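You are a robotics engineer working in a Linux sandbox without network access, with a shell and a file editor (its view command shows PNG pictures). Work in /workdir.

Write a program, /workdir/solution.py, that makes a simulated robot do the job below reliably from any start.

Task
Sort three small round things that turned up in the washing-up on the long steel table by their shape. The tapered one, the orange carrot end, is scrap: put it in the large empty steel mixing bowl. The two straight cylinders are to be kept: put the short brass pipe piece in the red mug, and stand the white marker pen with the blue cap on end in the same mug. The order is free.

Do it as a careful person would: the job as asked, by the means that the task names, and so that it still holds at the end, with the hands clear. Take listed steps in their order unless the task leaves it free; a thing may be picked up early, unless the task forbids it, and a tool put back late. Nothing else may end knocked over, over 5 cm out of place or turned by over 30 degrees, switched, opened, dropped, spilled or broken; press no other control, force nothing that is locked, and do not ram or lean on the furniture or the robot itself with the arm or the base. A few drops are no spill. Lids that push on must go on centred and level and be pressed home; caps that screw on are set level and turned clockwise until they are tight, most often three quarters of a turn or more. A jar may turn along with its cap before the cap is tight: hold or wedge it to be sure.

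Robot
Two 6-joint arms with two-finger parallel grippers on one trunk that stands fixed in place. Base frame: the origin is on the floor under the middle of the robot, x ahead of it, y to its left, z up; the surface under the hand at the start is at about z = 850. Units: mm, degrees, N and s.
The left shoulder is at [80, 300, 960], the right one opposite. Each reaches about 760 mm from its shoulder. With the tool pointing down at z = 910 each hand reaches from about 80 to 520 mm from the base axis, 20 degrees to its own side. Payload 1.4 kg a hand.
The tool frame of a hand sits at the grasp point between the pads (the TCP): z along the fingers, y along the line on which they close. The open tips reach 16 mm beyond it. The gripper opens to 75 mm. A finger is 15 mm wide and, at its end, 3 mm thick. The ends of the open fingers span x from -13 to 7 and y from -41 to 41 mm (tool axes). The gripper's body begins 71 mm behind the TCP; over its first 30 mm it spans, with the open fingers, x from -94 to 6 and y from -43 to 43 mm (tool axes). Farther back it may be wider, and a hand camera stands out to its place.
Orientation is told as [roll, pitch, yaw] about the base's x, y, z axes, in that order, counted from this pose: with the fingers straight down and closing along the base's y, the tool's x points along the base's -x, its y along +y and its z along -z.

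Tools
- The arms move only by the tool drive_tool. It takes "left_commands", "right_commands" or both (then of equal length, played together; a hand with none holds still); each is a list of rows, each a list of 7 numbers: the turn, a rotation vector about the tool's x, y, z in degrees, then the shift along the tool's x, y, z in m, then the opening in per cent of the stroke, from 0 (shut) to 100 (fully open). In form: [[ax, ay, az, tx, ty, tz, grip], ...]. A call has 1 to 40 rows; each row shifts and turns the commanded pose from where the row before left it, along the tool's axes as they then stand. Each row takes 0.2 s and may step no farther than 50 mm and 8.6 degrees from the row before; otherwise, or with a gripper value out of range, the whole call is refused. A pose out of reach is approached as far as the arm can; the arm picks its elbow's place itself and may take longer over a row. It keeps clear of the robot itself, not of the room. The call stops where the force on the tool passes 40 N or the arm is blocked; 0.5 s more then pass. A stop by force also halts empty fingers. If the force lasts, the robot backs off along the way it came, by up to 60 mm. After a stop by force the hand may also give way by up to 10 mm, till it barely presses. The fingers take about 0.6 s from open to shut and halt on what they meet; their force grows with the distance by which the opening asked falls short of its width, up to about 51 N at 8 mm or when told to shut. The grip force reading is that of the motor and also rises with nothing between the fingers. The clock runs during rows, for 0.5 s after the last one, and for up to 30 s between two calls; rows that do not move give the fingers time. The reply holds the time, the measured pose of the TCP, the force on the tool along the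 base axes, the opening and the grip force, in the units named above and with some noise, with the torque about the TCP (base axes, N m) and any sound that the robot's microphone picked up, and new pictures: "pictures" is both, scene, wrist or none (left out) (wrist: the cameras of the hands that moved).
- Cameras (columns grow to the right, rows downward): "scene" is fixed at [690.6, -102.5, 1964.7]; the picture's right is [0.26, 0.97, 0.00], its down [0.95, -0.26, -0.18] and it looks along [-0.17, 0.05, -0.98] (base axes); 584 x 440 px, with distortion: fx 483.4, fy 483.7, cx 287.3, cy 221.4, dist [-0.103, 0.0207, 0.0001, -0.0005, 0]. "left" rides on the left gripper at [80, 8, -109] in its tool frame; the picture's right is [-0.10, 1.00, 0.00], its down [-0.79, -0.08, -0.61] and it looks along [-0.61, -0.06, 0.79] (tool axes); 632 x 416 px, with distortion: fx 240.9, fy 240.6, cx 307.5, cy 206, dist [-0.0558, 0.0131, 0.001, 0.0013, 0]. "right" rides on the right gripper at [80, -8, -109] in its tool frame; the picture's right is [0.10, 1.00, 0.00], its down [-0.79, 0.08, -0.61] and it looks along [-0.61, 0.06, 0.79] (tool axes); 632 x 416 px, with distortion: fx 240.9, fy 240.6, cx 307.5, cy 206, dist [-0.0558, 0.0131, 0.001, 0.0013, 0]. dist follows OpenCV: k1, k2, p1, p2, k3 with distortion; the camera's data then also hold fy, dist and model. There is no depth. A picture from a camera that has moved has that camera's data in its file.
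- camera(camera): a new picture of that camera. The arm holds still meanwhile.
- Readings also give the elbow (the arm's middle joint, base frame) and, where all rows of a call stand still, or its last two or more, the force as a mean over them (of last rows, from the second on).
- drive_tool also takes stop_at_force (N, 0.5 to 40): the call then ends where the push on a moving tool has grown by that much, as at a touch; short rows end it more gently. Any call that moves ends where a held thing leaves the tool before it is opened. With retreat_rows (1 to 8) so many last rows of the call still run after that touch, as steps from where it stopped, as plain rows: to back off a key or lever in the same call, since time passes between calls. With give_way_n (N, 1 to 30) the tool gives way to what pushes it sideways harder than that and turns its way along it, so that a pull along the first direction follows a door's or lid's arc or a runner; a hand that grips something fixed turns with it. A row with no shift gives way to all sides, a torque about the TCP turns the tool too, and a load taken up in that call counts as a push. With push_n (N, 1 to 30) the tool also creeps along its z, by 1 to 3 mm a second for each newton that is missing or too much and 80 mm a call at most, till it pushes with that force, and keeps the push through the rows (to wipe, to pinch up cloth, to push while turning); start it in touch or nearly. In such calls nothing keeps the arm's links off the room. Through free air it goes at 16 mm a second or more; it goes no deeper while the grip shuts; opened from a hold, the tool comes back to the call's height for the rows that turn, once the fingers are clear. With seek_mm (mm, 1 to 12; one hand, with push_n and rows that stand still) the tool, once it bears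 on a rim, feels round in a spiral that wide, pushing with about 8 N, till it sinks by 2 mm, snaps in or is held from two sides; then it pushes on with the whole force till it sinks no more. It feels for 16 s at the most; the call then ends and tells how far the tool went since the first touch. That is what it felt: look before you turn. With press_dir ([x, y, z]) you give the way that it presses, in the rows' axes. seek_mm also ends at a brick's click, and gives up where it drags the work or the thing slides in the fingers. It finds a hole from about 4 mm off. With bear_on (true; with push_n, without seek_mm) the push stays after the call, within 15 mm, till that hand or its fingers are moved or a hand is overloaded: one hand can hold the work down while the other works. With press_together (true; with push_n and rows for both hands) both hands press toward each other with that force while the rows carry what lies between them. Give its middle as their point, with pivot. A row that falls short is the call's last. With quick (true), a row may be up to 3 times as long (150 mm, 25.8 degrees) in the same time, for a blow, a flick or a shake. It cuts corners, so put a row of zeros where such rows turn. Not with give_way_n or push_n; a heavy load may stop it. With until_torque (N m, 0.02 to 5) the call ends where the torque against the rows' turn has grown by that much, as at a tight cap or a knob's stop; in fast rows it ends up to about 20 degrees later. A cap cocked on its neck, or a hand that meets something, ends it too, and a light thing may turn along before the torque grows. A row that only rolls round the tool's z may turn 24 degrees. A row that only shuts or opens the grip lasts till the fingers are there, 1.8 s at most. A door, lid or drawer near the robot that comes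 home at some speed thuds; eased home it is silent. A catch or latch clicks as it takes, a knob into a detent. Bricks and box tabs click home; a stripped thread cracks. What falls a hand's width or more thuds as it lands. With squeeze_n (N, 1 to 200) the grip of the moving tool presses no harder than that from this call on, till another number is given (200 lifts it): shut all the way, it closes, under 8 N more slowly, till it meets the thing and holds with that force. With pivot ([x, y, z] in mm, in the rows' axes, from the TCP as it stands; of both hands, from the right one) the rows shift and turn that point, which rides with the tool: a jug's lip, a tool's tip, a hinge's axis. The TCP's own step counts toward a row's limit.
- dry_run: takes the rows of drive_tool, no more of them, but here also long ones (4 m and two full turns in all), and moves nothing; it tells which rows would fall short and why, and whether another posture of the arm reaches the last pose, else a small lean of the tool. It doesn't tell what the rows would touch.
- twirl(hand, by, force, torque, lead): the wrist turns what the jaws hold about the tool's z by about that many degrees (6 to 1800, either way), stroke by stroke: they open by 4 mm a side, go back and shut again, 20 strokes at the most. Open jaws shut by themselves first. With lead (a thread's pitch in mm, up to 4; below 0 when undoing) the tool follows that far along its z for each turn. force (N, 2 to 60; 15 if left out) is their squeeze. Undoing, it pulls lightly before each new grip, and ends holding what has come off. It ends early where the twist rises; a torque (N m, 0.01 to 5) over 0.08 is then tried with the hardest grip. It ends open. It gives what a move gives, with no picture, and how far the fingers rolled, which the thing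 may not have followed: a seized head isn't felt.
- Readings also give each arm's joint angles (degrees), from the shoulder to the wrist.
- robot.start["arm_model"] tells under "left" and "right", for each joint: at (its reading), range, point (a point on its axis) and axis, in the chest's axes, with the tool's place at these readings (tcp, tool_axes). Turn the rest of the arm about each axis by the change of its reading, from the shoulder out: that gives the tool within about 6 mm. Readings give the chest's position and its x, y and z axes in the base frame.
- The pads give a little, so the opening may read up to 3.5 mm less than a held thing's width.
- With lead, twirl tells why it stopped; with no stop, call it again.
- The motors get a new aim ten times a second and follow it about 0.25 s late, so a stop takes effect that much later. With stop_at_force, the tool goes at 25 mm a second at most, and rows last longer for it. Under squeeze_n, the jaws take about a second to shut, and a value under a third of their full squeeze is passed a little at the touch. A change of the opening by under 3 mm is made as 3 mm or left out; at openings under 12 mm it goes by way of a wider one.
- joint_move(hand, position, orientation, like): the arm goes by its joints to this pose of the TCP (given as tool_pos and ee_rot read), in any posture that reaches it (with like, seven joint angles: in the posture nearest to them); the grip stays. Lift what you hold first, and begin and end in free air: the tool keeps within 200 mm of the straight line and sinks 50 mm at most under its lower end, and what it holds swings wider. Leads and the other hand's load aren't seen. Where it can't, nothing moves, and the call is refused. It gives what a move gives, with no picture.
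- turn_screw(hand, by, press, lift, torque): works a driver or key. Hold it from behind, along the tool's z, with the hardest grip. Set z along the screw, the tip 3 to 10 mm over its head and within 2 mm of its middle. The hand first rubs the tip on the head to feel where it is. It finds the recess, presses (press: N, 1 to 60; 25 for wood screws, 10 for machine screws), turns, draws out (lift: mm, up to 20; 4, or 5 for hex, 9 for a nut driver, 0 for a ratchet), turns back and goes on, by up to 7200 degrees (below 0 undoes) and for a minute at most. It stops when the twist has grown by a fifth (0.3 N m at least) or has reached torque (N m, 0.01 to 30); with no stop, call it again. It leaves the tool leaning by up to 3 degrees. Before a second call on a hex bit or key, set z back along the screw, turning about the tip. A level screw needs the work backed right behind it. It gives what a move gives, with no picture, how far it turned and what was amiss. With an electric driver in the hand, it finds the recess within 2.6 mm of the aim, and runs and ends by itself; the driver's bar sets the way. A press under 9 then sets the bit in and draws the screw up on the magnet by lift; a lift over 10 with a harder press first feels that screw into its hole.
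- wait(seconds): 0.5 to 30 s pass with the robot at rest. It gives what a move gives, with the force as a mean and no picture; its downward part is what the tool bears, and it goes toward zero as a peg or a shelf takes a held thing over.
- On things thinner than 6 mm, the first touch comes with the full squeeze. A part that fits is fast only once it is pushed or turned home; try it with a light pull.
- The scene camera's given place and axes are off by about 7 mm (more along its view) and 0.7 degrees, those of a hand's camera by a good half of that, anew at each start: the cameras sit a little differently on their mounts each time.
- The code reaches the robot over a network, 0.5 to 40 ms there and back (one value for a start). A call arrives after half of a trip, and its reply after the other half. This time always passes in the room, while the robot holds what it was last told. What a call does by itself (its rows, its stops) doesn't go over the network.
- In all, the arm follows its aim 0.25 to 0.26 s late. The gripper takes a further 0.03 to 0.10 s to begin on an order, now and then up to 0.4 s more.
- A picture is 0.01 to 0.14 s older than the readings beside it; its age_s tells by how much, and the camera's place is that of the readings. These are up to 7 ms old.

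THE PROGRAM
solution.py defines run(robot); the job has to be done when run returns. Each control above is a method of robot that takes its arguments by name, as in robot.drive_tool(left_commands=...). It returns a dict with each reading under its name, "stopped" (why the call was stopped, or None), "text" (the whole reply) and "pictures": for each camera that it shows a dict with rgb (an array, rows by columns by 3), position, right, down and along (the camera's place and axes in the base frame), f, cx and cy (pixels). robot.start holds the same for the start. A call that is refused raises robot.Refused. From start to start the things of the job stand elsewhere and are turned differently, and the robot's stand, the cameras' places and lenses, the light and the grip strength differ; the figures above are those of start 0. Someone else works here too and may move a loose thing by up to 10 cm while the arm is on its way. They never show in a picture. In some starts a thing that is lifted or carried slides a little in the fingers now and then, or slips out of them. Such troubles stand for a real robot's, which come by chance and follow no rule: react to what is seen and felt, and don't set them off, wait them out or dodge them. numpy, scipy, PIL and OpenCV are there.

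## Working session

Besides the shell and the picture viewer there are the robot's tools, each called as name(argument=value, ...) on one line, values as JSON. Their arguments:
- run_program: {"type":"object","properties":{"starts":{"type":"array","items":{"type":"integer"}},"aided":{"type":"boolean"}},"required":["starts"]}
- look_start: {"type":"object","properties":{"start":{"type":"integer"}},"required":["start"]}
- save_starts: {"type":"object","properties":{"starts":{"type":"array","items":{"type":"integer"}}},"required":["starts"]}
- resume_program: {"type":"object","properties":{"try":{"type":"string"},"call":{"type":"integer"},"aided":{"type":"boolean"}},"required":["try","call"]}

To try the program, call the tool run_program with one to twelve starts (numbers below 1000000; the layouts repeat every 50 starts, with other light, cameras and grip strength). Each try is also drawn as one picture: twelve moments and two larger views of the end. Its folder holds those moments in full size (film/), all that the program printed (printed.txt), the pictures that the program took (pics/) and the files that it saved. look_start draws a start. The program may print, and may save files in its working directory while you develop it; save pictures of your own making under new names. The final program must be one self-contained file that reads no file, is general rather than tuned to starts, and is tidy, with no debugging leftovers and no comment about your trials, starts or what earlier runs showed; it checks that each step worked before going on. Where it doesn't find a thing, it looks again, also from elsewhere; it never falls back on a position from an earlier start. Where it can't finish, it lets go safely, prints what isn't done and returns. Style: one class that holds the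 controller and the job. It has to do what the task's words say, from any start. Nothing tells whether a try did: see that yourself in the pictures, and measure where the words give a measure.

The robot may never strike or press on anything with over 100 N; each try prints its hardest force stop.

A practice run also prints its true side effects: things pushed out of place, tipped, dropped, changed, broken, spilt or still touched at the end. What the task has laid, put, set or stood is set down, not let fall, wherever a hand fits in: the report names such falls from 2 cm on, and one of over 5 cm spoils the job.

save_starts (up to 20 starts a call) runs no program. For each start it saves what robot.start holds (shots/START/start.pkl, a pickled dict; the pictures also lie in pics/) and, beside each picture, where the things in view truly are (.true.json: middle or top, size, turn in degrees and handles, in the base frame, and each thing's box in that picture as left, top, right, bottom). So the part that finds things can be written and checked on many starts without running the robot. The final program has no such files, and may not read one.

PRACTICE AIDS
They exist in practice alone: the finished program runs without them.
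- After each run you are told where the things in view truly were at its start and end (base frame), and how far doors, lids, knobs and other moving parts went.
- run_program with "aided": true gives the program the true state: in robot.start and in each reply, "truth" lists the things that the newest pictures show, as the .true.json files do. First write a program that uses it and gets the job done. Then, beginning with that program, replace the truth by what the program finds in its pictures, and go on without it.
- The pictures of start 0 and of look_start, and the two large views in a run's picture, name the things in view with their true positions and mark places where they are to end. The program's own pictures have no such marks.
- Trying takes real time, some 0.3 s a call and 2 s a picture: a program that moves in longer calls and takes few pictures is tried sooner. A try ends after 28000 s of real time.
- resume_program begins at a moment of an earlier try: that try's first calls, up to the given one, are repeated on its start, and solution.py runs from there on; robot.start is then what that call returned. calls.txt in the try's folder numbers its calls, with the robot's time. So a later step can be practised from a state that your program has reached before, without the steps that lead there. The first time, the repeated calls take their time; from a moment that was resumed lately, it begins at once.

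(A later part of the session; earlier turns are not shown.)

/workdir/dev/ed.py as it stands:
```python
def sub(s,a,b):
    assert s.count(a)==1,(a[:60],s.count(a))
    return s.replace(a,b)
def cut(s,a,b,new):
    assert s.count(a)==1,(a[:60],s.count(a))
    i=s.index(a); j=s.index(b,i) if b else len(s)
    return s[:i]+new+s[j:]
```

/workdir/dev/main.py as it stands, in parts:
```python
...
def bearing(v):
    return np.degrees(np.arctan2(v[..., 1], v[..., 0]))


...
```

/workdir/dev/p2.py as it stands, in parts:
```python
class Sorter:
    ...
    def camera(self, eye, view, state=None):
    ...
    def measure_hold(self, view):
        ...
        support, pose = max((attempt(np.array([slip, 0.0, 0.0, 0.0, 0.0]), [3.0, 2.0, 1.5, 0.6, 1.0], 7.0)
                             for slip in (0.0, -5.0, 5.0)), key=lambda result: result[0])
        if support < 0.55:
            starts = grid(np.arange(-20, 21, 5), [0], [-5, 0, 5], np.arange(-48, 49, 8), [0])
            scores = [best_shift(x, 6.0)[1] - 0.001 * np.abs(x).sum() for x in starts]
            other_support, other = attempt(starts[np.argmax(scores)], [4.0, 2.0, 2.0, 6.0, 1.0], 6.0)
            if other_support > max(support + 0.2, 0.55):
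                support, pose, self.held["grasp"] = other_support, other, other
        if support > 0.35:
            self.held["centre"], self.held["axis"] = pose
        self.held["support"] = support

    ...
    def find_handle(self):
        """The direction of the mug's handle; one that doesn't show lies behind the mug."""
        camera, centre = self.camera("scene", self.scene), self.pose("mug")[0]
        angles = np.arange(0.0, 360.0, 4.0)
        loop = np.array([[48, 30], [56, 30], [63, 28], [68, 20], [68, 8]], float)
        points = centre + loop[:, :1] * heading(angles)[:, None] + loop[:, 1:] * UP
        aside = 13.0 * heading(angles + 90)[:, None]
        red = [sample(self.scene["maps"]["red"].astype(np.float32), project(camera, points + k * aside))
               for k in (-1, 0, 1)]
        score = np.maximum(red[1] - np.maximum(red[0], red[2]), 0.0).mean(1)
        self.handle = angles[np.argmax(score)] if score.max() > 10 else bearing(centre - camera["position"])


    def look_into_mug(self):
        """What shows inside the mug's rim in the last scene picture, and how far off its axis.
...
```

```bash
cd /workdir/dev && sed -n 1,330p p3.py
```

```text
    # ------------------------------------------------------------ planning

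    def obstacles(self):
        """Distance functions of the room and of what stands in it."""
        def surroundings(points):
            x, y = points[..., 0] - self.front, points[..., 1]
            return np.minimum(FREE_DEPTH - 8.0 - x, np.maximum(20.0 - x, np.minimum(550.0 - y, y - self.bowl[1] + 160)))

        def cylinder(centre, axis, half_length, radius):
            return lambda points: cylinder_gap(points, centre, axis, half_length, radius)

        gaps = {"table": lambda points: points[..., 2] - TABLE, "surroundings": surroundings,
                "bowl": partial(wall_gap, middle=self.bowl, profile=BOWL_WALL)}
        gaps.update({name: cylinder(*self.pose(name), HALF_LENGTH[name], RADIUS[name]) for name in self.pitch})
        if "mug" in self.pitch:
            middle = self.pose("mug")[0]
            gaps["mug"] = partial(wall_gap, middle=middle, profile=MUG_WALL)
            gaps["handle"] = cylinder(middle + 57.0 * heading(self.handle) + 3.0 * UP, UP, 33.0, 17.0)
            if "pen" in self.in_mug:
                gaps["pen"] = cylinder(middle + 72.0 * UP, UP, 24.0, 58.0)
        return gaps

    def clearance(self, hand, joints, model, load, skip=(), close=()):
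        """The least gap round a hand and its load at each row of joint readings.

        Gaps to obstacles that the fingers have to come close to count threefold. The load may then all but touch.
        """
        points, radii = self.body(hand, joints, np.vstack([load, model]))
        least = np.full(joints.shape[:-1], np.inf)
        for key, distance in self.obstacles().items():
            if key not in skip:
                gaps = distance(points) - radii
                own, loaded = gaps[..., len(load):], gaps[..., :len(load)].min(-1, initial=np.inf)
                if key in close:
                    own = own * np.where(radii[len(load):] > 0, 1.0, 3.0)
                    loaded = np.inf if key == "table" else SAFE + 10 * (loaded + 1)
                elif close:
                    loaded = SAFE + 2 * loaded
                least = np.minimum(least, np.minimum(own.min(-1), loaded))
        return least

    def rate(self, joints, clearance):
        """How good poses are, from their clearance and from how near the joints come to their limits."""
        margins = joint_margins(joints)
        score = np.minimum(clearance, ROOMY) - 0.4 * np.maximum(14.0 - margins, 0.0).sum(-1)
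        return np.where((margins.min(-1) > 0) & (clearance >= SAFE - min(self.setbacks, 4)), score, -np.inf)

    def noise(self, count):
        """Random costs that grow with the setbacks, so that a plan that failed isn't simply made again."""
        return min(self.setbacks, 4) * self.random.normal(size=count)

    def choose(self, hand, positions, axes, costs, approaches, **shapes):
        """The best of these tool poses together with its straight way in, or None if none will do."""
        joints = self.joints_for(hand, positions, axes)
        costs = costs + self.noise(len(positions))
        bounds, scores = self.rate(joints, ROOMY) - costs, np.full(len(joints), -np.inf)
        order = np.argsort(-bounds)[:np.isfinite(bounds).sum()]
        for batch in np.array_split(order, len(order) // 100 + 1):
            if len(batch) and bounds[batch[0]] > scores.max():
                scores[batch] = self.rate(joints[batch], self.clearance(hand, joints[batch], **shapes)) - costs[batch]
        order = np.argsort(-scores)[:min(np.isfinite(scores).sum(), 8)]
        if not len(order):
            return None
        ways, scores = approaches(positions[order], axes[order]), scores[order, None]
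        line = positions[order, None, None] + ways[:, :, None] * np.linspace(0.2, 1.0, 5)[:, None]
        joints = self.joints_for(hand, line, np.broadcast_to(axes[order, None, None], line.shape + (3,)))
        along = self.rate(joints, self.clearance(hand, joints, **shapes)) - costs[order, None, None]
        total = (np.minimum(along.min(-1), scores) + scores) / 2 - 0.3 * np.arange(len(ways[0]))
        first, second = np.unravel_index(np.argmax(total), total.shape)
        if np.isfinite(total[first, second]):
            return {"score": total[first, second], "hand": hand, "position": positions[order[first]],
                    "axes": axes[order[first]], "way": ways[first, second], "via": 0.4 * ways[first, second]}
        return None

    def plan_set_down(self, hand, name, centre, axis, goal):
        """Where to let go of a thing held like this: in the mug, in the bowl, or at a place on the table."""
        spot = goal if isinstance(goal, tuple) else None
        axis = axis * np.sign(axis @ centre + 1e-9)
        load = load_model(name, centre, axis)
        model = hand_model(2 * LYING_HEIGHT[name] + (0.0 if name == "pipe" else 10.0))
        if spot:
            middle, floor, tilts = np.array(spot[:2]), TABLE, np.arange(-36.0, 71.0, 2.0)
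        elif goal == "bowl":
            middle, floor, tilts = self.bowl, BOWL_FLOOR, np.arange(-36.0, 71.0, 6.0)
        else:
            middle, floor, tilts = self.pose("mug")[0][:2], MUG_FLOOR, np.arange(-24.0, 91.0, 4.0)
        options = []
        for tilt in tilts:
            axes = tool_axes(0.0, tilt)
            lean = np.degrees(np.arccos(min(abs(axes[2] @ axis), 1.0)))
            lift = (floor - (load[:, :3] @ axes[2]).min()) * UP - axes @ centre * [1, 1, 0]
            if spot and abs(lean - (0.0 if spot[3] else 90.0)) < (4.0 if spot[3] else 6.0):
                options.append((tilt, lift, abs(lean - (0.0 if spot[3] else 90.0))))
            elif goal == "bowl":
                options += [(tilt, lift + offset, 0.15 * min(lean, 90 - lean) + 0.05 * np.linalg.norm(offset))
                            for offset in grid([-50, 0, 50], [0], [0])]
            elif goal == "mug" and name == "pen" and lean <= 21 and axes[2] @ centre < -25:
                options += [(tilt, lift + (offset - HALF_LENGTH[name] * axes @ axis) * [1, 1, 0], 0.15 * lean)
                            for offset in 22.0 * heading(np.arange(0.0, 360.0, 30.0))]
            elif goal == "mug" and name == "pipe" and tilt % 8 == 0:
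                shape = np.vstack([load, model])
                ahead, _, fall = deepest_in_mug(np.column_stack([shape[:, :3] @ axes.T, shape[:, 3]]), axes @ centre)
                lift[2] = MUG_FLOOR - (shape[:, :3] @ axes[2]).min()
                fall += lift[2] + (load[:, :3] @ axes[2]).min() - MUG_FLOOR
                if fall < 46:
                    options.append((tilt, lift + [ahead, 0.0, fall], 0.6 * fall + 0.3 * min(lean, 30.0)))
        if not options:
            return None
        azimuths = AZIMUTHS if not spot or spot[3] else spot[2] + grid([0, 180], [-8, 0, 8]).sum(1)
        index, azimuths = grid(np.arange(len(options)), azimuths).T
        tilts, offsets, costs = (np.array(column)[index.astype(int)] for column in zip(*options))
        positions = np.r_[middle, 0.0] + (turn(azimuths[:, None] * UP) @ offsets[..., None])[..., 0]
        axes = tool_axes(azimuths, tilts)
        foot = centre + HALF_LENGTH[name] * axis
        if goal == "mug" and "pipe" in self.in_mug:
            for point, room, weight in ((foot, 36.0, 1.0), (foot - 40.0 * axis, 24.0, 0.4)):
                apart = np.linalg.norm((positions + axes @ point)[:, :2] - middle - self.in_mug["pipe"], axis=1)
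                costs = costs + weight * np.maximum(room - apart, 0.0)

        def approaches(positions, axes):
            if name == "pen" and goal == "mug":
                return (105.0 * UP + 0.5 * (np.r_[middle, 0.0] - positions - axes @ foot) * [1, 1, 0])[:, None]
            length = 125.0 if goal == "bowl" else 70.0
            return length * unit(UP - np.array([0.0, 0.4, 1.0])[:, None] * axes[:, None, :, 2])

        plan = self.choose(hand, positions, axes, costs, approaches, model=model, load=load, skip=(name,),
                           close=("table", "mug") if goal == "mug" else ("table",))
        if plan and name == "pen" and goal == "mug":
            plan["via"] = 52.0 * UP
        return plan and dict(plan, anchor=None if spot else goal)

    def plan_grasp(self, hand, name, goal, pose=None, worth=None):
        """The best grasp of a thing with which it can also be set down at the goal."""
        middle, axis = pose or self.pose(name)
        upright = abs(axis[2]) > 0.5
        worth = worth or self.worth(hand, name, goal)
        if upright:
            shifts = [HALF_LENGTH[name] - 4.5] if name == "pipe" else [3.0, 9.0]
            styles = [(grid(AZIMUTHS, [0], [0]), 22.0, 0.0), (grid(AZIMUTHS, [0], np.arange(-24, 25, 8)), 13.0, 5.0)]
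        else:
            shifts = {"pen": [44.0, -44.0] if goal == "mug" else [0.0, -25.0, -50.0], "pipe": [0.0, 13.0, -13.0],
                      "carrot": [0.0]}[name]
            styles = [(grid(bearing(axis) + np.array([0, 180]), skews, [0]), room, 0.0)
                      for skews, room in (([-10, 0, 10], 20.0), ([-40, -30, -20, 20, 30, 40], 44.0))]

        def approaches(_, axes):
            return 65.0 * unit(np.array([0.5, 1.0, 0.0, 9.0])[:, None] * UP - axes[:, None, :, 2])

        plans = []
        for tilt, shift in grid(np.arange(-36.0, 67.0, 6.0), shifts):
            centre, held_axis = make_hold(name, upright, tilt, shift)
            for angles, room, cost in styles:
                azimuth, skew, roll = angles.T
                ahead, opening = heading(azimuth + skew), min(2 * RADIUS[name] + room, STROKE)
                axes = turn(roll[:, None] * ahead) @ tool_axes(azimuth + skew, np.full(len(angles), tilt))
                along = UP if upright else np.sign(ahead @ axis)[:, None] * axis
                positions = middle + shift * along - axes @ (centre + shift * held_axis)
                costs = (cost + 0.2 * abs(skew) + 0.25 * abs(roll) + 0.08 * abs(tilt - 20)
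                         + 0.3 * shift * (name == "carrot"))
                plan = self.choose(hand, positions, axes, costs, approaches, model=hand_model(opening),
                                   load=load_model(name, centre, held_axis), skip=(name,), close=("table",))
                if plan:
                    plans.append(dict(plan, anchor=name, goal=goal, opening=opening, hold=(centre, held_axis),
                                      score=plan["score"] + worth(upright, tilt, shift)))
        return max((plan for plan in plans if np.isfinite(plan["score"])), key=lambda plan: plan["score"], default=None)

    def worth(self, hand, name, goal):
        """A function that tells how well the thing can be set down at the goal from a given kind of hold."""
        @cache
        def score(upright, tilt, shift):
            plan = self.plan_set_down(hand, name, *make_hold(name, upright, tilt, shift), goal)
            return plan["score"] if plan else -np.inf
        return score

    def free_spots(self, hand, name, upright):
        """Places (x, y, yaw, pitch) on the table with room for a thing, the handiest for this hand first."""
        spots = grid(self.front + np.array([35.0, 55.0, 80.0, 110.0]), np.arange(-150.0, 451.0, 25.0),
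                     [0.0] if upright else np.arange(-90.0, 90.0, 22.5), [90.0 if upright else 0.0])
        shape = load_model(name, np.zeros(3), UP if upright else heading(0.0))[:, :3]
        centres = np.column_stack([spots[:, :2], np.full(len(spots), TABLE - shape[:, 2].min())])
        points = centres[:, None] + shape @ np.swapaxes(turn(spots[:, 2:3] * UP), 1, 2)
        room = np.min([gap(points).min(1) for key, gap in self.obstacles().items() if key not in (name, "table")], 0)
        inland = points[..., 0].min(1) - self.front
        costs = (np.linalg.norm(centres - arm_base(hand), axis=1) - 2.0 * np.minimum(room, 70.0)
                 - 2.0 * np.minimum(inland, 25.0) + 10 * self.noise(len(spots)))
        outside = np.linalg.norm(spots[:, :2] - self.bowl, axis=1) > BOWL_WALL[-1, 0]
        return [tuple(spots[i]) for i in np.argsort(costs) if room[i] > 15 and inland[i] > -5 and outside[i]]

    def plan_direct(self, name):
        plans = [self.plan_grasp(hand, name, GOALS[name]) for hand in HANDS]
        return max(filter(None, plans), key=lambda plan: plan["score"], default=None)

    def plan_relay(self, name):
        """A grasp for moving a thing to a place on the table from where it can be taken to its goal."""
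        goal, upright = GOALS[name], bool(self.pitch[name])
        target = np.r_[self.bowl, TABLE] if goal == "bowl" else self.pose("mug")[0]
        plans = []
        for last in sorted(HANDS, key=lambda hand: np.linalg.norm(target - arm_base(hand))):
            worth = self.worth(last, name, goal)
            for spot in self.free_spots(last, name, upright)[:40]:
                if np.linalg.norm(spot[:2] - self.pose(name)[0][:2]) < 25:
                    continue
                onward = self.plan_grasp(last, name, goal, self.pose(name, spot[:3]), worth)
                for hand in HANDS if onward else ():
                    plan = self.plan_grasp(hand, name, spot)
                    if plan:
                        plans.append(dict(plan, score=plan["score"] + onward["score"]))
                if len(plans) >= 4:
                    break
            if plans:
                break
        return max(plans, key=lambda plan: plan["score"], default=None)

    def rate_routes(self, hand, routes):
        """The cost of each route, given by its corners' joint readings, and whether it keeps clear."""
        model, load = hand_model(self.opening(hand)), self.load(hand)
        lines = [resample(route, 0.5) for route in routes]
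        lengths = np.array([len(line) for line in lines]) / 2
        steps = int(np.clip(np.median(lengths) / 2.5, 10, 60))
        samples = np.array([line[np.linspace(0, len(line) - 1, steps).astype(int)] for line in lines])
        places, ends = self.true_pose(hand, samples)[0], routes[0, [0, -1]]
        from_ends = np.linalg.norm(places[:, :, None] - self.true_pose(hand, ends)[0], axis=-1)
        wanted = np.minimum((self.clearance(hand, ends, model, load) - 2 + 0.3 * from_ends).min(-1), TRAVEL_CLEARANCE)
        clearance = self.clearance(hand, samples, model, load)
        lack = np.maximum(wanted - clearance, 0.0)
        costs = (12 * lack.max(1) + 30 * lack.mean(1) + lengths
                 + 0.2 * np.linalg.norm(np.diff(places, axis=1), axis=-1).sum(1))
        if len(load):
            costs += np.maximum(self.front + 30 - places[..., 0], 0.0).mean(1) + 0.3 * places[..., 2].max(1)
        return costs, (clearance >= np.minimum(wanted, SAFE)).all(1)

    def plan_route(self, hand, goal):
        """Joint readings along a way to the goal's that keeps clear and carries a load low over the table."""
        start, count = self.joints(hand), 70
        shares = self.random.uniform([0.0, 0.55], [0.45, 1.0], (count, 2))
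        places, axes = self.true_pose(hand, start + shares[..., None] * (goal - start))
        size = np.linspace(0.0, 1.0, count)[:, None, None]
        places = places + size * self.random.uniform([-130, -60, -10], [30, 60, 200], (count, 2, 3))
        tilts = size * self.random.uniform(-10, 50, (count, 2, 1)) * [0, -1, 0]
        vias = self.joints_for(hand, places, axes @ turn(tilts.reshape(-1, 3)).reshape(count, 2, 3, 3))
        for spread in (12.0, 8.0, 5.0, 0.0):
            routes = np.array([[start, *pair, goal] for pair in np.clip(vias, JOINT_LOW, JOINT_HIGH)])
            costs, clear = self.rate_routes(hand, routes)
            best = np.argmin(costs)
            vias = routes[best, 1:3] + spread * size[::2] * self.random.normal(size=(count // 2, 2, 6))
        if not clear[best]:
            raise RuntimeError(f"no clear way for the {hand} arm")
        return np.vstack([resample(routes[best, i:i + 2], 2.5)[1:] for i in range(3)])

    def load(self, hand):
        if self.held and self.held["hand"] == hand:
            return load_model(self.held["name"], self.held["centre"], self.held["axis"])
        return np.zeros((0, 4))

    # ------------------------------------------------------------ moving

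    def call(self, hand, control, /, **arguments):
        """Use one of the robot's controls. After a stop or a refusal, go on from where the hand is."""
        try:
            self.reading = control(**arguments)
            trouble = self.reading["stopped"]
        except self.robot.Refused as refusal:
            trouble = f"refused: {refusal}"
        if trouble:
            self.command[hand], self.bias[hand] = self.read_pose(hand), np.zeros(6)
            raise RuntimeError(f"a move of the {hand} arm ended early ({trouble})")

    def drive(self, hand, rows, **options):
        for first in range(0, len(rows), 40):
            self.call(hand, self.robot.drive_tool, **{hand + "_commands": rows[first:first + 40]}, **options)

    def set_opening(self, hand, opening, **options):
        self.grip[hand] = float(np.clip(100 * opening / STROKE, 0, 100))
        self.drive(hand, [[0.0] * 6 + [self.grip[hand]]] * 3, **options)

    def follow(self, hand, path):
        """Drive through these joint readings.

        Each joint is led by what its friction holds it back, and the command is offset by the bias:
        a shift and a turn, learnt from where the arm comes to rest.
        """
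        start = here = self.joints(hand)
        (position, axes), bias, lead, rows = self.command[hand], self.bias[hand], np.zeros(6), []
        for joints in path:
            moving = np.abs(joints - here) > 0.08
            lead, here = np.where(moving, np.sign(joints - here) * FRICTION_LAG, lead), np.where(moving, joints, here)
            aim, aim_axes = forward(hand, joints + lead)
            step, rotation = aim + bias[:3] - position, axes.T @ turn_between(axes, turn(bias[3:]) @ aim_axes)
            parts = int(max(np.linalg.norm(step) / 35, np.linalg.norm(rotation) / 6)) + 1
            for _ in range(parts):
                rows.append([*(rotation / parts).tolist(), *(axes.T @ step / parts / 1000).tolist(), self.grip[hand]])
                position, axes = position + step / parts, axes @ turn(rotation / parts)
        self.command[hand] = position, axes
        self.drive(hand, rows + [[0.0] * 6 + [self.grip[hand]]])
        reached = self.joints(hand)
        trail = np.clip(path[-1] + lead - reached, -FRICTION_LAG, FRICTION_LAG)
        felt, felt_axes = forward(hand, reached + np.where((reached - start) * np.sign(lead) > 0.3, lead, trail))
        bias = bias + 0.6 * np.r_[aim - felt, turn_between(felt_axes, aim_axes)]
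        self.bias[hand] = np.clip(bias, -MOST_BIAS, MOST_BIAS)

    def settle(self, hand, position, axes, tolerance):
        """Correct the tool's place by the least joint motion. The tolerance widens with each try."""
        def error(joints):
            place, turned = self.true_pose(hand, joints)
            return np.r_[place - position, 2.0 * turn_between(axes, turned)]

        for tries in range(7):
            miss, slope = jacobian(error, self.joints(hand))
            if np.linalg.norm(miss[:3]) < tolerance + 0.6 * tries:
                return
            if tries == 6 or (tries >= 2 and np.linalg.norm(miss[:3]) > 11):
                raise RuntimeError(f"the {hand} hand is held up")
            self.follow(hand, [self.joints(hand) - np.linalg.solve(slope.T @ slope + np.eye(6), slope.T @ miss)])

    def glide(self, hand, position, axes, tolerance=None):
        """Move the tool straight to a pose in short stages; with a tolerance, check that it gets there."""
        start, start_axes = self.true_pose(hand)
        rotation = turn_between(start_axes, axes)
        stages = int(max(np.linalg.norm(position - start) / 20, np.linalg.norm(rotation) / 10)) + 1
        for share in np.arange(1, stages + 1) / stages:
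            aim = start + share * (position - start), turn(share * rotation) @ start_axes
            joints = np.clip(self.joints_for(hand, *aim), JOINT_LOW - [3, 3, 8, 3, 3, 3], JOINT_HIGH + 3)
            self.follow(hand, np.linspace(self.joints(hand), joints, 4)[1:])
            if tolerance:
                self.settle(hand, *aim, tolerance if share == 1 else max(tolerance, 6.5))

    def travel(self, hand, joints):
        self.withdraw(hand)
        if np.abs(joints - self.joints(hand)).max() > 2:
```

```bash
cd /workdir/dev && sed -n 331,610p p3.py; cat debug.py; cat build.sh
```

```text
            self.follow(hand, self.plan_route(hand, np.clip(joints, JOINT_LOW - 3, JOINT_HIGH + 3)))

    def withdraw(self, hand):
        """Back out along the way that the hand came in."""
        if hand in self.way_out:
            self.glide(hand, *self.way_out[hand])
            del self.way_out[hand]

    def park(self, hand):
        """Take the arm aside. A joint move there also sets the commanded pose to a known one."""
        joints = PARKED * [SIDE[hand], 1, 1, 1, 1, 1]
        if np.abs(joints - self.joints(hand)).max() > 3:
            self.travel(hand, joints)
            position, axes = forward(hand, joints)
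            angles = Rotation.from_matrix(axes @ TOOL_DOWN).as_euler("xyz", degrees=True)
            self.call(hand, self.robot.joint_move, hand=hand, position=position.tolist(), orientation=angles.tolist())
            self.command[hand], self.bias[hand] = (position, axes), np.zeros(6)

    # ------------------------------------------------------------ the job

    def read_scene(self, view):
        """Find everything in a scene picture.

        A pipe piece that was let go inside the mug may be hidden there; it counts as in it unless it shows elsewhere.
        """
        self.scene, shown = view, {}
        self.find_bowl()
        self.find_front()
        self.forget(self.look("scene", ["mug"], view)[1])
        if "mug" in self.pitch:
            self.find_handle()
            shown = self.look_into_mug()
        if "pen" in shown and "pipe" in self.in_mug:
            shown.setdefault("pipe", self.in_mug["pipe"])
        self.forget(shown)
        seen, gone = self.look("scene", [name for name in GOALS if name not in shown], view)
        self.forget(gone)
        if "pipe" in self.in_mug and "pipe" not in seen:
            shown.setdefault("pipe", self.in_mug["pipe"])
        self.in_mug = shown

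    def survey(self):
        """Park the arms and look over the table."""
        for hand in HANDS:
            self.park(hand)
        self.read_scene(self.picture("scene"))

    def forget(self, names):
        for name in names:
            self.pitch.pop(name, None)

    def look_closer(self, hand, target, names):
        """Look for things around a place with a hand's camera, from high above the table."""
        back, height, tilt, aside = grid(np.arange(110, 271, 40), [1030, 1060], [15, 25, 35], [-20, 0, 20]).T
        azimuth = bearing(target - arm_base(hand)) + aside
        positions = target * [1, 1, 0] - back[:, None] * heading(azimuth) + height[:, None] * UP
        joints = self.joints_for(hand, positions, tool_axes(azimuth, tilt))
        clearance = self.clearance(hand, joints, hand_model(STROKE), self.load(hand)) - TRAVEL_CLEARANCE
        costs = 0.03 * (back + height) + 0.1 * (tilt + abs(aside)) + self.noise(len(joints))
        scores = self.rate(joints, clearance) - costs
        if np.isfinite(scores.max()):
            self.travel(hand, joints[np.argmax(scores)])
            self.look(hand, names)

    def missing(self):
        return [name for name in SHAPES if name not in self.pitch and name not in self.in_mug]

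    def look_around(self):
        """Look along the table with the hands' cameras for what the scene camera doesn't show."""
        for hand, y in (("left", 120.0), ("right", -30.0), ("left", 340.0), ("right", self.bowl[1])):
            if self.missing():
                self.set_opening(hand, STROKE)
                self.look_closer(hand, np.array([self.front + 110, y, TABLE]), self.missing())
                self.park(hand)

    def is_done(self, name):
        if GOALS[name] == "mug":
            return name in self.in_mug
        return name in self.pitch and np.linalg.norm(self.pose(name)[0][:2] - self.bowl) < BOWL_WALL[3, 0]

    def snapshot(self):
        """The two ends of each thing. Those of a held thing are in the tool frame."""
        poses = {name: self.pose(name) for name in self.pitch}
        if self.held:
            poses[self.held["name"]] = self.held["centre"], self.held["axis"]
        ends = {name: centre + np.outer([-1, 1], HALF_LENGTH[name] * axis) for name, (centre, axis) in poses.items()}
        return dict(ends, bowl=np.array([[*self.bowl, TABLE]]))

    def check_anchor(self, hand, anchor):
        """Look again at the thing that the hand is going for, with the scene camera if need be."""
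        seen, gone = self.look(hand, [anchor] if anchor in SHAPES else [])
        self.check_hold()
        if anchor == "bowl":
            self.scene = self.picture("scene")
            self.find_bowl()
        elif anchor and anchor not in seen:
            seen, lost = self.look("scene", [anchor])
            if anchor not in seen and (anchor in gone | lost or not self.held):
                raise RuntimeError(f"the {anchor} is not where it was")

    def approach(self, plan):
        """Go in to a planned pose in stages, looking on the way. False if the plan has to be made anew."""
        hand, anchor, axes, before = plan["hand"], plan["anchor"], plan["axes"], self.snapshot()
        self.travel(hand, self.joints_for(hand, plan["position"] + plan["way"], axes))
        position = plan["position"]
        stages = [(plan["way"], 8.0), (plan["via"], 2.5)] + ([] if self.held else [(np.zeros(3), 2.5)])
        for offset, tolerance in stages:
            self.way_out[hand] = (position + plan["way"], axes)
            self.glide(hand, position + offset, axes, tolerance)
            self.check_anchor(hand, anchor)
            moved = {name: ends - before.get(name, np.inf) for name, ends in self.snapshot().items()}
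            if any(np.abs(shift).max() > 7 for shift in moved.values()):
                if np.abs(moved.get("mug", 0.0)).max() > 20:
                    self.scene = self.picture("scene")
                    self.find_handle()
                return False
            position = plan["position"] + (moved[anchor].mean(0) if anchor else 0.0)
            if self.held:
                lower = np.argmin(before[self.held["name"]] @ axes[2])
                position = position - axes @ moved[self.held["name"]][lower]
        if self.held:
            self.lower(hand, position, axes, 2.0 if (self.held["name"], anchor) == ("pipe", "mug") else 6.0)
        else:
            self.settle(hand, position, axes, 1.5)
        return True

    def lower(self, hand, position, axes, tolerance):
        """Bring a held thing down to its place, then stop pressing, so that the hand stays put when it opens."""
        free_bias = self.bias[hand]
        self.glide(hand, position, axes, tolerance)
        self.bias[hand] = free_bias
        self.follow(hand, [self.joints(hand)])

    def check_hold(self):
        if self.held and self.opening(self.held["hand"]) < GRIP_WIDTH[self.held["name"]][0]:
            name, self.held = self.held["name"], None
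            raise RuntimeError(f"the {name} is not in the fingers")

    def pick(self, plan):
        hand, name, goal = plan["hand"], plan["anchor"], plan["goal"]
        for _ in range(5):
            self.withdraw(hand)
            self.set_opening(hand, plan["opening"])
            if self.approach(plan):
                break
            plan = self.plan_grasp(hand, name, goal)
            if not plan:
                raise RuntimeError(f"the {name} can't be taken where it is now")
        else:
            raise RuntimeError(f"the {name} doesn't stay in one place")
        self.set_opening(hand, 0.0, squeeze_n=SQUEEZE[name])
        if not GRIP_WIDTH[name][0] < self.opening(hand) < GRIP_WIDTH[name][1]:
            self.set_opening(hand, plan["opening"])
            raise RuntimeError(f"the fingers did not close on the {name}")
        centre, axis = plan["hold"]
        axis = axis * np.sign(self.pose(name)[1] @ plan["axes"] @ axis)
        self.held = {"hand": hand, "name": name, "goal": goal, "grasp": (centre, axis), "centre": centre, "axis": axis}
        self.forget([name])
        self.withdraw(hand)
        self.look(hand)
        self.check_hold()

    def put_down(self):
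        """Set the held thing down at its goal or, failing that, on the table."""
        hand, name = self.held["hand"], self.held["name"]
        for _ in range(5):
            goals = [self.held["goal"]] if self.held["goal"] else []
            for upright in [False] if name == "pen" else [True, False]:
                goals += self.free_spots(hand, name, upright)[:20]
            for goal in goals:
                plan = self.plan_set_down(hand, name, self.held["centre"], self.held["axis"], goal)
                if plan:
                    break
            else:
                raise RuntimeError(f"no place for the {name}")
            if self.approach(plan):
                self.release(goal == "mug")
                return
        raise RuntimeError(f"the {name} doesn't get to its place")

    def release(self, in_mug):
        hand, name = self.held["hand"], self.held["name"]
        (centre, axis), (position, axes) = self.held_pose(), self.true_pose(hand)
        self.held = None
        self.set_opening(hand, self.opening(hand) + (7.0 if name == "pipe" and in_mug else 16.0))
        if in_mug:
            self.in_mug[name] = (centre - self.pose("mug")[0])[:2]
            if name == "pen":
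                self.way_out[hand] = (position - 80.0 * axes[:, 2] + 15.0 * UP, axes)
        else:
            self.place_anew(name, np.r_[centre[:2], bearing(axis)], 90 * np.round(axis[2]))
        self.withdraw(hand)

    def next_plan(self):
        """A grasp for one of the things that are left. The pen waits for the pipe piece, which needs the room."""
        names = [name for name in GOALS if name in self.pitch and not self.is_done(name)
                 and (GOALS[name] == "bowl" or "mug" in self.pitch)]
        if "pen" in names and not self.is_done("pipe") and self.setbacks < MOST_SETBACKS - 3:
            names.remove("pen")
        for planner in (self.plan_direct, self.plan_relay):
            for name in names:
                plan = planner(name)
                if plan:
                    return plan
        raise RuntimeError("no way found to take what is left")

    def recover(self):
        """After a setback: back out, and look again at a held thing and at the mug that it is meant for."""
        with suppress(RuntimeError):
            self.check_hold()
        for hand in HANDS:
            if not self.grip[hand] and not (self.held and self.held["hand"] == hand):
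                self.set_opening(hand, 28.0)
            self.withdraw(hand)
        if self.held and self.held["goal"] == "mug":
            self.look_closer(self.held["hand"], self.pose("mug")[0], ["mug"])
            self.look("scene", ["mug"])
        self.check_hold()

    def get_ready(self):
        """Raise the hands, and tie each hand's camera to its fingers and to the things on the table."""
        for hand in HANDS:
            position, axes = self.true_pose(hand)
            if position[2] < TABLE + 100:
                self.glide(hand, position + [-20.0, 0.0, 130.0], turn([0.0, -25.0, 0.0]) @ axes)
        self.survey()
        for hand, names in (("right", ["carrot", "mug"]), ("left", ["pipe", "mug"])):
            if hand not in self.mount:
                self.calibrate_mount(hand)
                known = [self.pose(name)[0] for name in names if name in self.pitch]
                self.look_closer(hand, np.mean(known or [[self.front + 110, 50.0, TABLE]], axis=0), names)
                self.park(hand)

    def give_up(self):
        """Set a held thing down, take the arms aside and tell what is left."""
        with suppress(RuntimeError):
            self.recover()
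            if self.held:
                self.held["goal"] = None
                self.put_down()
        if self.held:
            hand = self.held["hand"]
            position, axes = self.way_out[hand] = self.true_pose(hand)
            height = (position + self.load(hand)[:, :3] @ axes.T)[:, 2].min() - TABLE
            with suppress(RuntimeError):
                self.lower(hand, position - height * UP, axes, 6.0)
            with suppress(RuntimeError):
                self.release(False)
        with suppress(RuntimeError):
            self.survey()
        for name in GOALS:
            if not self.is_done(name):
                print(f"Not done: the {name} is not in the {GOALS[name]}.")

    def work(self):
        self.read_scene(make_view(self.reading["pictures"]["scene"]))
        for _ in range(MOST_ROUNDS):
            try:
                self.recover()
                if len(self.mount) < len(HANDS):
                    self.get_ready()
                if not self.held:
                    self.survey()
                    self.look_around()
                    if all(self.is_done(name) for name in GOALS):
                        return
                    self.pick(self.next_plan())
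                self.put_down()
            except RuntimeError as setback:
                print("Setback:", setback)
                self.setbacks += 1
                if self.setbacks == MOST_SETBACKS:
                    break
        self.give_up()


def run(robot):
    Sorter(robot).work()


# ==== debug wrapper
import pickle, time, traceback, builtins
_out = []
def print(*a): _out.append(' '.join(map(str, a)))
np.set_printoptions(precision=1, suppress=True, linewidth=200)
_T = {}; _log = []
def _truth():
    o = {}
    for n, k in (('carrot end', 'carrot'), ('brass nipple', 'pipe'), ('mug', 'mug'), ('marker pen', 'pen')):
        if n in _T:
            t = _T[n]; c = np.array(t['centre'], float)
            o[k] = c - 17 * heading(float(t['yaw'])) if k == 'mug' else c
    return o
class _Rb:
    def __init__(s, r): s.r = r; s.start = r.start; s.Refused = r.Refused; s.n = 0; s.note('start', {}, r.start)
    def note(s, name, k, r):
        _log.append((name, k, r))
        if r.get('pictures'): _T.clear()
        for t in r.get('truth') or []: _T[t['name']] = t
    def __getattr__(s, name):
        def f(**k):
            r = getattr(s.r, name)(**k); s.n += 1; s.note(name, k, r); return r
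        return f
def _wrap(name, after):
    old = getattr(Sorter, name)
    def f(self, *a, **k):
        t = time.process_time(); n0 = self.robot.n
        if name == 'look':
            pre = pickle.dumps({key: v for key, v in self.__dict__.items() if key not in ('robot', 'scene', 'reading')})
        r = old(self, *a, **k)
        if name == 'look': _log.append(('look', dict(pre=pre, eye=a[0], wanted=list(a[1]) if len(a) > 1 else []), {}))
        after(self, r, a, k, time.process_time() - t, self.robot.n - n0); return r
    setattr(Sorter, name, f)
def _look(S, r, a, k, dt, n):
    T = _truth(); s = f"[{S.robot.n}] t={S.reading['time']:.0f} look {a[0]} gone={sorted(r[1])}"
    for m in sorted(r[0]): s += f" {m}{'' if S.pitch[m] or m=='pen' else '(LYING)'}" + (f"{(S.pose(m)[0]-T[m])[:2]}" if m in T else f"@{S.pose(m)[0][:2]}")
    if S.held:
        m = S.held['name']; s += f" | held c={S.held['centre']} ax={100*S.held['axis']} sup={S.held.get('support',0):.2f} op={S.opening(S.held['hand'])}" + (f" err={S.held_pose()[0]-T[m]} true={T[m]}" if m in T else '')
    print(s + f" ({dt:.1f}s)")
def _desc(S, p):
    if not p: return 'None'
    z = p['axes'][:, 2]; y = p['axes'][:, 1]
    return f"{p['hand']} {p['anchor']}->{np.array(p['goal']) if 'goal' in p else ''} sc={p['score']:.1f} p={p['position']} az={bearing(y)-90:.0f} tilt={np.degrees(np.arctan2(z@heading(bearing(y)-90),-z[2])):.0f} way={p['way']} q={S.joints_for(p['hand'],p['position'],p['axes']).round()} op={p.get('opening')}"
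_wrap('look', _look)
_wrap('next_plan', lambda S, r, a, k, dt, n: print(f"[{S.robot.n}] PLAN ({dt:.1f}s)"))
_wrap('look_into_mug', lambda S, r, a, k, dt, n: print('    mug masses', np.array(S.masses), r, 'true', (_truth()['pipe']-_truth()['mug']) if {'pipe','mug'} <= set(_truth()) else ''))
_wrap('settle', lambda S, r, a, k, dt, n: (n>1 or a[3]<2.1) and print(f"    settle tol={a[3]} n={n} bias={S.bias[a[0]][:3]} miss={S.true_pose(a[0])[0]-a[1]} rot={turn_between(a[2],S.true_pose(a[0])[1])}"))
_wrap('plan_route', lambda S, r, a, k, dt, n: print(f"    route {a[0]} n={len(r)} clear={S.clearance(a[0], r, hand_model(S.opening(a[0])), S.load(a[0]))[::max(1,len(r)//10)].round()} ({dt:.1f}s)"))
_wrap('calibrate_mount', lambda S, r, a, k, dt, n: print('mount', a[0], S.mount[a[0]]['position'] - CAMERA_IN_TOOL[a[0]]))
_wrap('set_opening', lambda S, r, a, k, dt, n: print(f"[{S.robot.n}] opening {a[0]} {a[1]:.0f} -> {S.opening(a[0])} f={S.reading[a[0]+'_gripper_force']}"))
_old_approach = Sorter.approach
def _approach(S, plan):
    print(f"[{S.robot.n}] APPROACH", _desc(S, plan)); r = _old_approach(S, plan); print('  ->', r); return r
Sorter.approach = _approach
_run = run
def run(robot):
    try: _run(_Rb(robot))
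    except Exception:
        print(traceback.format_exc()); builtins.print('EXC', traceback.format_exc()[-300:])
    builtins.print([l for l in _out if l.startswith('Setback') or l.startswith('Not')])
    open('out.txt', 'w').write('\n'.join(_out) + '\n'); pickle.dump(_log, open('log.pkl', 'wb'))
#!/bin/bash
cd /workdir/dev; (cat p1.py; cat p2.py p3.py) > main.py
if [ "$1" = final ]; then cp main.py ../solution.py; else cat main.py debug.py > ../solution.py; fi
python3 -c "import ast;ast.parse(open('../solution.py').read())"; wc -l ../solution.py
```

```bash
cd /workdir/dev && sed -i 's/if support > 0.35:\n            self.held/XX/' p2.py && python3 - <<'E'
from ed import *
s=open('p2.py').read()
s=sub(s,"""        if support > 0.35:
            self.held["centre"]""","""        if support > 0.42:
            self.held["centre"]""")
s=sub(s,"""bearing(centre - camera["position"])


    def look_into_mug""","""bearing(centre - camera["position"])

    def look_into_mug""")
open('p2.py','w').write(s)
E
./build.sh
```

```text
1487 ../solution.py
```

run_program(starts=[3,4,5,6,7,8], aided=true)

```text
start 3: the program ran to its end; ended at 438 s after 227 calls; force stops 0; side effects: none; picture: runs/012_start3/film.png
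truly, at the start (base frame, mm): carrot end middle [629.0, -103.0, 867.0], turned 144.0 degrees; large mixing bowl middle [608.0, -325.0, 908.0], turned -90.0 degrees; brass nipple middle [537.0, 74.0, 870.0], turned -92.0 degrees; mug middle [673.0, 15.0, 896.0], turned 168.0 degrees; marker pen middle [582.0, 213.0, 859.0], turned 67.0 degrees; sanitiser spray middle [600.0, 570.0, 985.0], turned 0.0 degrees
truly, at the end (base frame, mm): carrot end middle [654.0, -305.0, 871.0], turned 168.0 degrees; large mixing bowl middle [608.0, -325.0, 908.0], turned -90.0 degrees; brass nipple middle [705.0, 4.0, 877.0], turned -50.0 degrees; mug middle [675.0, 14.0, 896.0], turned 168.0 degrees; marker pen middle [683.0, 25.0, 924.0], turned 119.0 degrees; sanitiser spray middle [600.0, 570.0, 985.0], turned 0.0 degrees; griddle turner middle [623.0, -695.0, 996.0], turned -75.0 degrees; serving spoon middle [684.0, -657.0, 1000.0], turned 119.0 degrees; serving spoon middle [700.0, -622.0, 993.0], turned 136.0 degrees; long tongs middle [544.0, -677.0, 863.0], turned -77.0 degrees; serving spoon middle [737.0, -599.0, 1004.0], turned 99.0 degrees; tongs arm middle [593.0, -690.0, 860.0], turned to -0.0 degrees (shut 0.0, open 14.0); serving spoon middle [749.0, -625.0, 983.0], turned 75.0 degrees; serving spoon middle [735.0, -707.0, 1000.0], turned -65.0 degrees; tall steel pot middle [741.0, -649.0, 950.0], turned -90.0 degrees; stemmed glass middle [765.0, -505.0, 918.0], turned -90.0 degrees
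truly, parts that move: tongs arm turns from 0 (shut) to 14 (open) degrees: -0 at the start, -0 to -0 on the way, -0 at the end; sanitiser spray trigger turns from 0 (shut) to 20 (open) degrees: -0 at the start, -0 to -0 on the way, -0 at the end
[]

start 4: the program ran to its end; ended at 328 s after 163 calls; force stops 0; side effects: none; picture: runs/012_start4/film.png
truly, at the start (base frame, mm): carrot end middle [514.0, 40.0, 867.0], turned 38.0 degrees; large mixing bowl middle [558.0, -275.0, 908.0], turned -90.0 degrees; brass nipple middle [503.0, 107.0, 870.0], turned 18.0 degrees; mug middle [611.0, 77.0, 896.0], turned -84.0 degrees; marker pen middle [552.0, 207.0, 859.0], turned 128.0 degrees; stemmed glass middle [715.0, -455.0, 918.0], turned -90.0 degrees; brass stand middle [762.0, -195.0, 970.0], turned -82.0 degrees; long tongs middle [494.0, -627.0, 863.0], turned -77.0 degrees; teaspoon middle [815.0, -341.0, 971.0], turned -86.0 degrees; table spoon middle [820.0, -305.0, 1000.0], turned -110.0 degrees; serving spoon middle [687.0, -549.0, 1004.0], turned 99.0 degrees; table fork middle [820.0, -316.0, 986.0], turned -96.0 degrees; tongs arm middle [543.0, -640.0, 860.0], turned to -0.0 degrees (shut 0.0, open 14.0); serving spoon middle [650.0, -572.0, 993.0], turned 136.0 degrees; table fork middle [811.0, -352.0, 1004.0], turned -68.0 degrees; griddle turner middle [573.0, -645.0, 996.0], turned -75.0 degrees
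truly, at the end (base frame, mm): carrot end middle [556.0, -278.0, 871.0], turned -30.0 degrees; large mixing bowl middle [558.0, -275.0, 908.0], turned -90.0 degrees; brass nipple middle [622.0, 89.0, 877.0], turned 51.0 degrees; mug middle [612.0, 76.0, 896.0], turned -83.0 degrees; marker pen middle [593.0, 107.0, 924.0], turned 74.0 degrees; griddle turner middle [573.0, -645.0, 996.0], turned -75.0 degrees; sanitiser spray middle [550.0, 620.0, 985.0], turned 0.0 degrees; serving spoon middle [634.0, -607.0, 1000.0], turned 119.0 degrees; serving spoon middle [650.0, -572.0, 993.0], turned 136.0 degrees; serving spoon middle [658.0, -634.0, 997.0], turned 92.0 degrees; serving spoon middle [687.0, -549.0, 1004.0], turned 99.0 degrees; long tongs middle [494.0, -627.0, 863.0], turned -77.0 degrees; tongs arm middle [543.0, -640.0, 860.0], turned to -0.0 degrees (shut 0.0, open 14.0); serving spoon middle [699.0, -575.0, 983.0], turned 75.0 degrees; serving spoon middle [685.0, -657.0, 1000.0], turned -66.0 degrees; serving spoon middle [722.0, -644.0, 996.0], turned -10.0 degrees
truly, parts that move: tongs arm turns from 0 (shut) to 14 (open) degrees: -0 at the start, -0 to -0 on the way, -0 at the end; sanitiser spray trigger turns from 0 (shut) to 20 (open) degrees: -0 at the start, -0 to -0 on the way, -0 at the end
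[]

start 5: the program ran to its end; ended at 444 s after 233 calls; force stops 0; side effects: none; picture: runs/012_start5/film.png
truly, at the start (base frame, mm): carrot end middle [515.0, 35.0, 867.0], turned 120.0 degrees; large mixing bowl middle [608.0, -225.0, 908.0], turned -90.0 degrees; brass nipple middle [617.0, 143.0, 870.0], turned 171.0 degrees; mug middle [669.0, 47.0, 896.0], turned 8.0 degrees; marker pen middle [557.0, 257.0, 859.0], turned 171.0 degrees; long tongs middle [544.0, -577.0, 863.0], turned -77.0 degrees; tongs arm middle [593.0, -590.0, 860.0], turned to -0.0 degrees (shut 0.0, open 14.0); sanitiser spray middle [600.0, 670.0, 985.0], turned 0.0 degrees; griddle turner middle [623.0, -595.0, 996.0], turned -75.0 degrees; sanitiser spray trigger middle [563.0, 670.0, 1075.0], turned to -0.0 degrees (shut 0.0, open 20.0)
truly, at the end (base frame, mm): carrot end middle [669.0, -236.0, 871.0], turned 108.0 degrees; large mixing bowl middle [608.0, -225.0, 908.0], turned -90.0 degrees; brass nipple middle [659.0, 44.0, 877.0], turned 155.0 degrees; mug middle [662.0, 51.0, 896.0], turned 10.0 degrees; marker pen middle [643.0, 35.0, 918.0], turned 124.0 degrees; sanitiser spray trigger middle [563.0, 670.0, 1075.0], turned to -0.0 degrees (shut 0.0, open 20.0); griddle turner middle [623.0, -595.0, 996.0], turned -75.0 degrees; serving spoon middle [684.0, -557.0, 1000.0], turned 119.0 degrees; long tongs middle [544.0, -577.0, 863.0], turned -77.0 degrees; serving spoon middle [700.0, -522.0, 993.0], turned 136.0 degrees; sanitiser spray middle [600.0, 670.0, 985.0], turned 0.0 degrees; serving spoon middle [708.0, -584.0, 997.0], turned 92.0 degrees; tongs arm middle [593.0, -590.0, 860.0], turned to -0.0 degrees (shut 0.0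, open 14.0); serving spoon middle [737.0, -499.0, 1004.0], turned 99.0 degrees; serving spoon middle [735.0, -607.0, 1000.0], turned -65.0 degrees; serving spoon middle [749.0, -525.0, 983.0], turned 75.0 degrees
truly, parts that move: tongs arm turns from 0 (shut) to 14 (open) degrees: -0 at the start, -0 to -0 on the way, -0 at the end; sanitiser spray trigger turns from 0 (shut) to 20 (open) degrees: -0 at the start, -0 to -0 on the way, -0 at the end
['Setback: a move of the left arm ended early (stopped in row 4 (left hand): the held thing left the tool; the commanded pose is now the measured one)', 'Setback: the left hand is held up']

start 6: the program ran to its end; ended at 313 s after 160 calls; force stops 0; side effects: none; picture: runs/012_start6/film.png
truly, at the start (base frame, mm): carrot end middle [470.0, -63.0, 867.0], turned -78.0 degrees; large mixing bowl middle [558.0, -325.0, 908.0], turned -90.0 degrees; brass nipple middle [537.0, -18.0, 870.0], turned 85.0 degrees; mug middle [636.0, -59.0, 896.0], turned -82.0 degrees; marker pen middle [482.0, 121.0, 859.0], turned 123.0 degrees; brass stand middle [762.0, -245.0, 970.0], turned -82.0 degrees; stemmed glass middle [715.0, -505.0, 918.0], turned -90.0 degrees; sanitiser spray middle [550.0, 570.0, 985.0], turned 0.0 degrees; table spoon middle [820.0, -355.0, 1000.0], turned -110.0 degrees; table fork middle [820.0, -366.0, 986.0], turned -96.0 degrees; teaspoon middle [815.0, -391.0, 971.0], turned -86.0 degrees; table fork middle [811.0, -402.0, 1004.0], turned -68.0 degrees; table spoon middle [827.0, -398.0, 959.0], turned -65.0 degrees; serving spoon middle [687.0, -599.0, 1004.0], turned 99.0 degrees; teaspoon middle [829.0, -411.0, 990.0], turned -63.0 degrees; teaspoon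 middle [847.0, -378.0, 1005.0], turned 86.0 degrees
truly, at the end (base frame, mm): carrot end middle [561.0, -326.0, 871.0], turned -121.0 degrees; large mixing bowl middle [558.0, -325.0, 908.0], turned -90.0 degrees; brass nipple middle [649.0, -35.0, 877.0], turned 118.0 degrees; mug middle [638.0, -59.0, 896.0], turned -82.0 degrees; marker pen middle [646.0, -51.0, 920.0], turned -173.0 degrees; griddle turner middle [573.0, -695.0, 996.0], turned -75.0 degrees; serving spoon middle [634.0, -657.0, 1000.0], turned 119.0 degrees; serving spoon middle [650.0, -622.0, 993.0], turned 136.0 degrees; serving spoon middle [687.0, -599.0, 1004.0], turned 99.0 degrees; serving spoon middle [658.0, -684.0, 997.0], turned 92.0 degrees; long tongs middle [494.0, -677.0, 863.0], turned -77.0 degrees; serving spoon middle [699.0, -625.0, 983.0], turned 75.0 degrees; serving spoon middle [685.0, -707.0, 1000.0], turned -66.0 degrees; tall steel pot middle [691.0, -649.0, 950.0], turned -90.0 degrees; serving spoon middle [722.0, -694.0, 996.0], turned -10.0 degrees; stemmed glass middle [715.0, -505.0, 918.0], turned -90.0 degrees
truly, parts that move: sanitiser spray trigger turns from 0 (shut) to 20 (open) degrees: -0 at the start, -0 to -0 on the way, -0 at the end
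[]

start 7: the program ran to its end; ended at 416 s after 208 calls; force stops 0; side effects: none; picture: runs/012_start7/film.png
truly, at the start (base frame, mm): carrot end middle [470.0, -52.0, 867.0], turned 76.0 degrees; large mixing bowl middle [558.0, -325.0, 908.0], turned -90.0 degrees; brass nipple middle [595.0, 73.0, 870.0], turned -84.0 degrees; mug middle [614.0, -30.0, 896.0], turned 154.0 degrees; marker pen middle [584.0, 173.0, 859.0], turned -18.0 degrees; brass stand middle [762.0, -245.0, 970.0], turned -82.0 degrees; stemmed glass middle [715.0, -505.0, 918.0], turned -90.0 degrees; sanitiser spray middle [550.0, 570.0, 985.0], turned 0.0 degrees; table spoon middle [820.0, -355.0, 1000.0], turned -110.0 degrees; sanitiser spray trigger middle [513.0, 570.0, 1075.0], turned to -0.0 degrees (shut 0.0, open 20.0); table fork middle [820.0, -366.0, 986.0], turned -96.0 degrees; teaspoon middle [815.0, -391.0, 971.0], turned -86.0 degrees; table fork middle [811.0, -402.0, 1004.0], turned -68.0 degrees; table spoon middle [827.0, -398.0, 959.0], turned -65.0 degrees; serving spoon middle [687.0, -599.0, 1004.0], turned 99.0 degrees; teaspoon middle [829.0, -411.0, 990.0], turned -63.0 degrees
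truly, at the end (base frame, mm): carrot end middle [556.0, -327.0, 871.0], turned 93.0 degrees; large mixing bowl middle [558.0, -325.0, 908.0], turned -90.0 degrees; brass nipple middle [637.0, -36.0, 877.0], turned -55.0 degrees; mug middle [614.0, -31.0, 896.0], turned 154.0 degrees; marker pen middle [609.0, -46.0, 924.0], turned -22.0 degrees; sanitiser spray trigger middle [513.0, 570.0, 1075.0], turned to -0.0 degrees (shut 0.0, open 20.0); sanitiser spray middle [550.0, 570.0, 985.0], turned 0.0 degrees; griddle turner middle [573.0, -695.0, 996.0], turned -75.0 degrees; serving spoon middle [634.0, -657.0, 1000.0], turned 119.0 degrees; serving spoon middle [650.0, -622.0, 993.0], turned 136.0 degrees; serving spoon middle [687.0, -599.0, 1004.0], turned 99.0 degrees; serving spoon middle [658.0, -684.0, 997.0], turned 92.0 degrees; long tongs middle [494.0, -677.0, 863.0], turned -77.0 degrees; serving spoon middle [699.0, -625.0, 983.0], turned 75.0 degrees; tongs arm middle [543.0, -690.0, 860.0], turned to -0.0 degrees (shut 0.0, open 14.0); serving spoon middle [685.0, -707.0, 1000.0], turned -66.0 degrees
truly, parts that move: sanitiser spray trigger turns from 0 (shut) to 20 (open) degrees: -0 at the start, -0 to -0 on the way, -0 at the end; tongs arm turns from 0 (shut) to 14 (open) degrees: -0 at the start, -0 to -0 on the way, -0 at the end
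[]

start 8: the program ran to its end; ended at 675 s after 330 calls; force stops 0; side effects: none; picture: runs/012_start8/film.png
truly, at the start (base frame, mm): carrot end middle [495.0, 77.0, 867.0], turned -57.0 degrees; large mixing bowl middle [558.0, -275.0, 908.0], turned -90.0 degrees; brass nipple middle [511.0, 0.0, 870.0], turned -53.0 degrees; mug middle [621.0, 56.0, 896.0], turned 96.0 degrees; marker pen middle [549.0, 234.0, 859.0], turned -120.0 degrees; stemmed glass middle [715.0, -455.0, 918.0], turned -90.0 degrees; brass stand middle [762.0, -195.0, 970.0], turned -82.0 degrees; long tongs middle [494.0, -627.0, 863.0], turned -77.0 degrees; table spoon middle [820.0, -305.0, 1000.0], turned -110.0 degrees; serving spoon middle [687.0, -549.0, 1004.0], turned 99.0 degrees; table fork middle [820.0, -316.0, 986.0], turned -96.0 degrees; serving spoon middle [650.0, -572.0, 993.0], turned 136.0 degrees; tongs arm middle [543.0, -640.0, 860.0], turned to -0.0 degrees (shut 0.0, open 14.0); table fork middle [811.0, -352.0, 1004.0], turned -68.0 degrees; table spoon middle [827.0, -348.0, 959.0], turned -65.0 degrees; griddle turner middle [573.0, -645.0, 996.0], turned -75.0 degrees
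truly, at the end (base frame, mm): carrot end middle [552.0, -276.0, 871.0], turned -81.0 degrees; large mixing bowl middle [558.0, -275.0, 908.0], turned -90.0 degrees; brass nipple middle [646.0, 23.0, 877.0], turned -2.0 degrees; mug middle [632.0, 46.0, 896.0], turned 93.0 degrees; marker pen middle [614.0, 34.0, 923.0], turned -151.0 degrees; griddle turner middle [573.0, -645.0, 996.0], turned -75.0 degrees; serving spoon middle [634.0, -607.0, 1000.0], turned 119.0 degrees; serving spoon middle [650.0, -572.0, 993.0], turned 136.0 degrees; sanitiser spray middle [550.0, 620.0, 985.0], turned 0.0 degrees; serving spoon middle [658.0, -634.0, 997.0], turned 92.0 degrees; long tongs middle [494.0, -627.0, 863.0], turned -77.0 degrees; serving spoon middle [687.0, -549.0, 1004.0], turned 99.0 degrees; tongs arm middle [543.0, -640.0, 860.0], turned to -0.0 degrees (shut 0.0, open 14.0); serving spoon middle [699.0, -575.0, 983.0], turned 75.0 degrees; serving spoon middle [685.0, -657.0, 1000.0], turned -65.0 degrees; tall steel pot middle [691.0, -599.0, 950.0], turned -90.0 degrees
truly, parts that move: tongs arm turns from 0 (shut) to 14 (open) degrees: -0 at the start, -0 to -0 on the way, -0 at the end; sanitiser spray trigger turns from 0 (shut) to 20 (open) degrees: -0 at the start, -0 to -0 on the way, -0 at the end
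['Setback: the left hand is held up', 'Setback: the left hand is held up', 'Setback: the left hand is held up', 'Setback: the left hand is held up', 'Setback: the left hand is held up', 'Setback: the left hand is held up']
```

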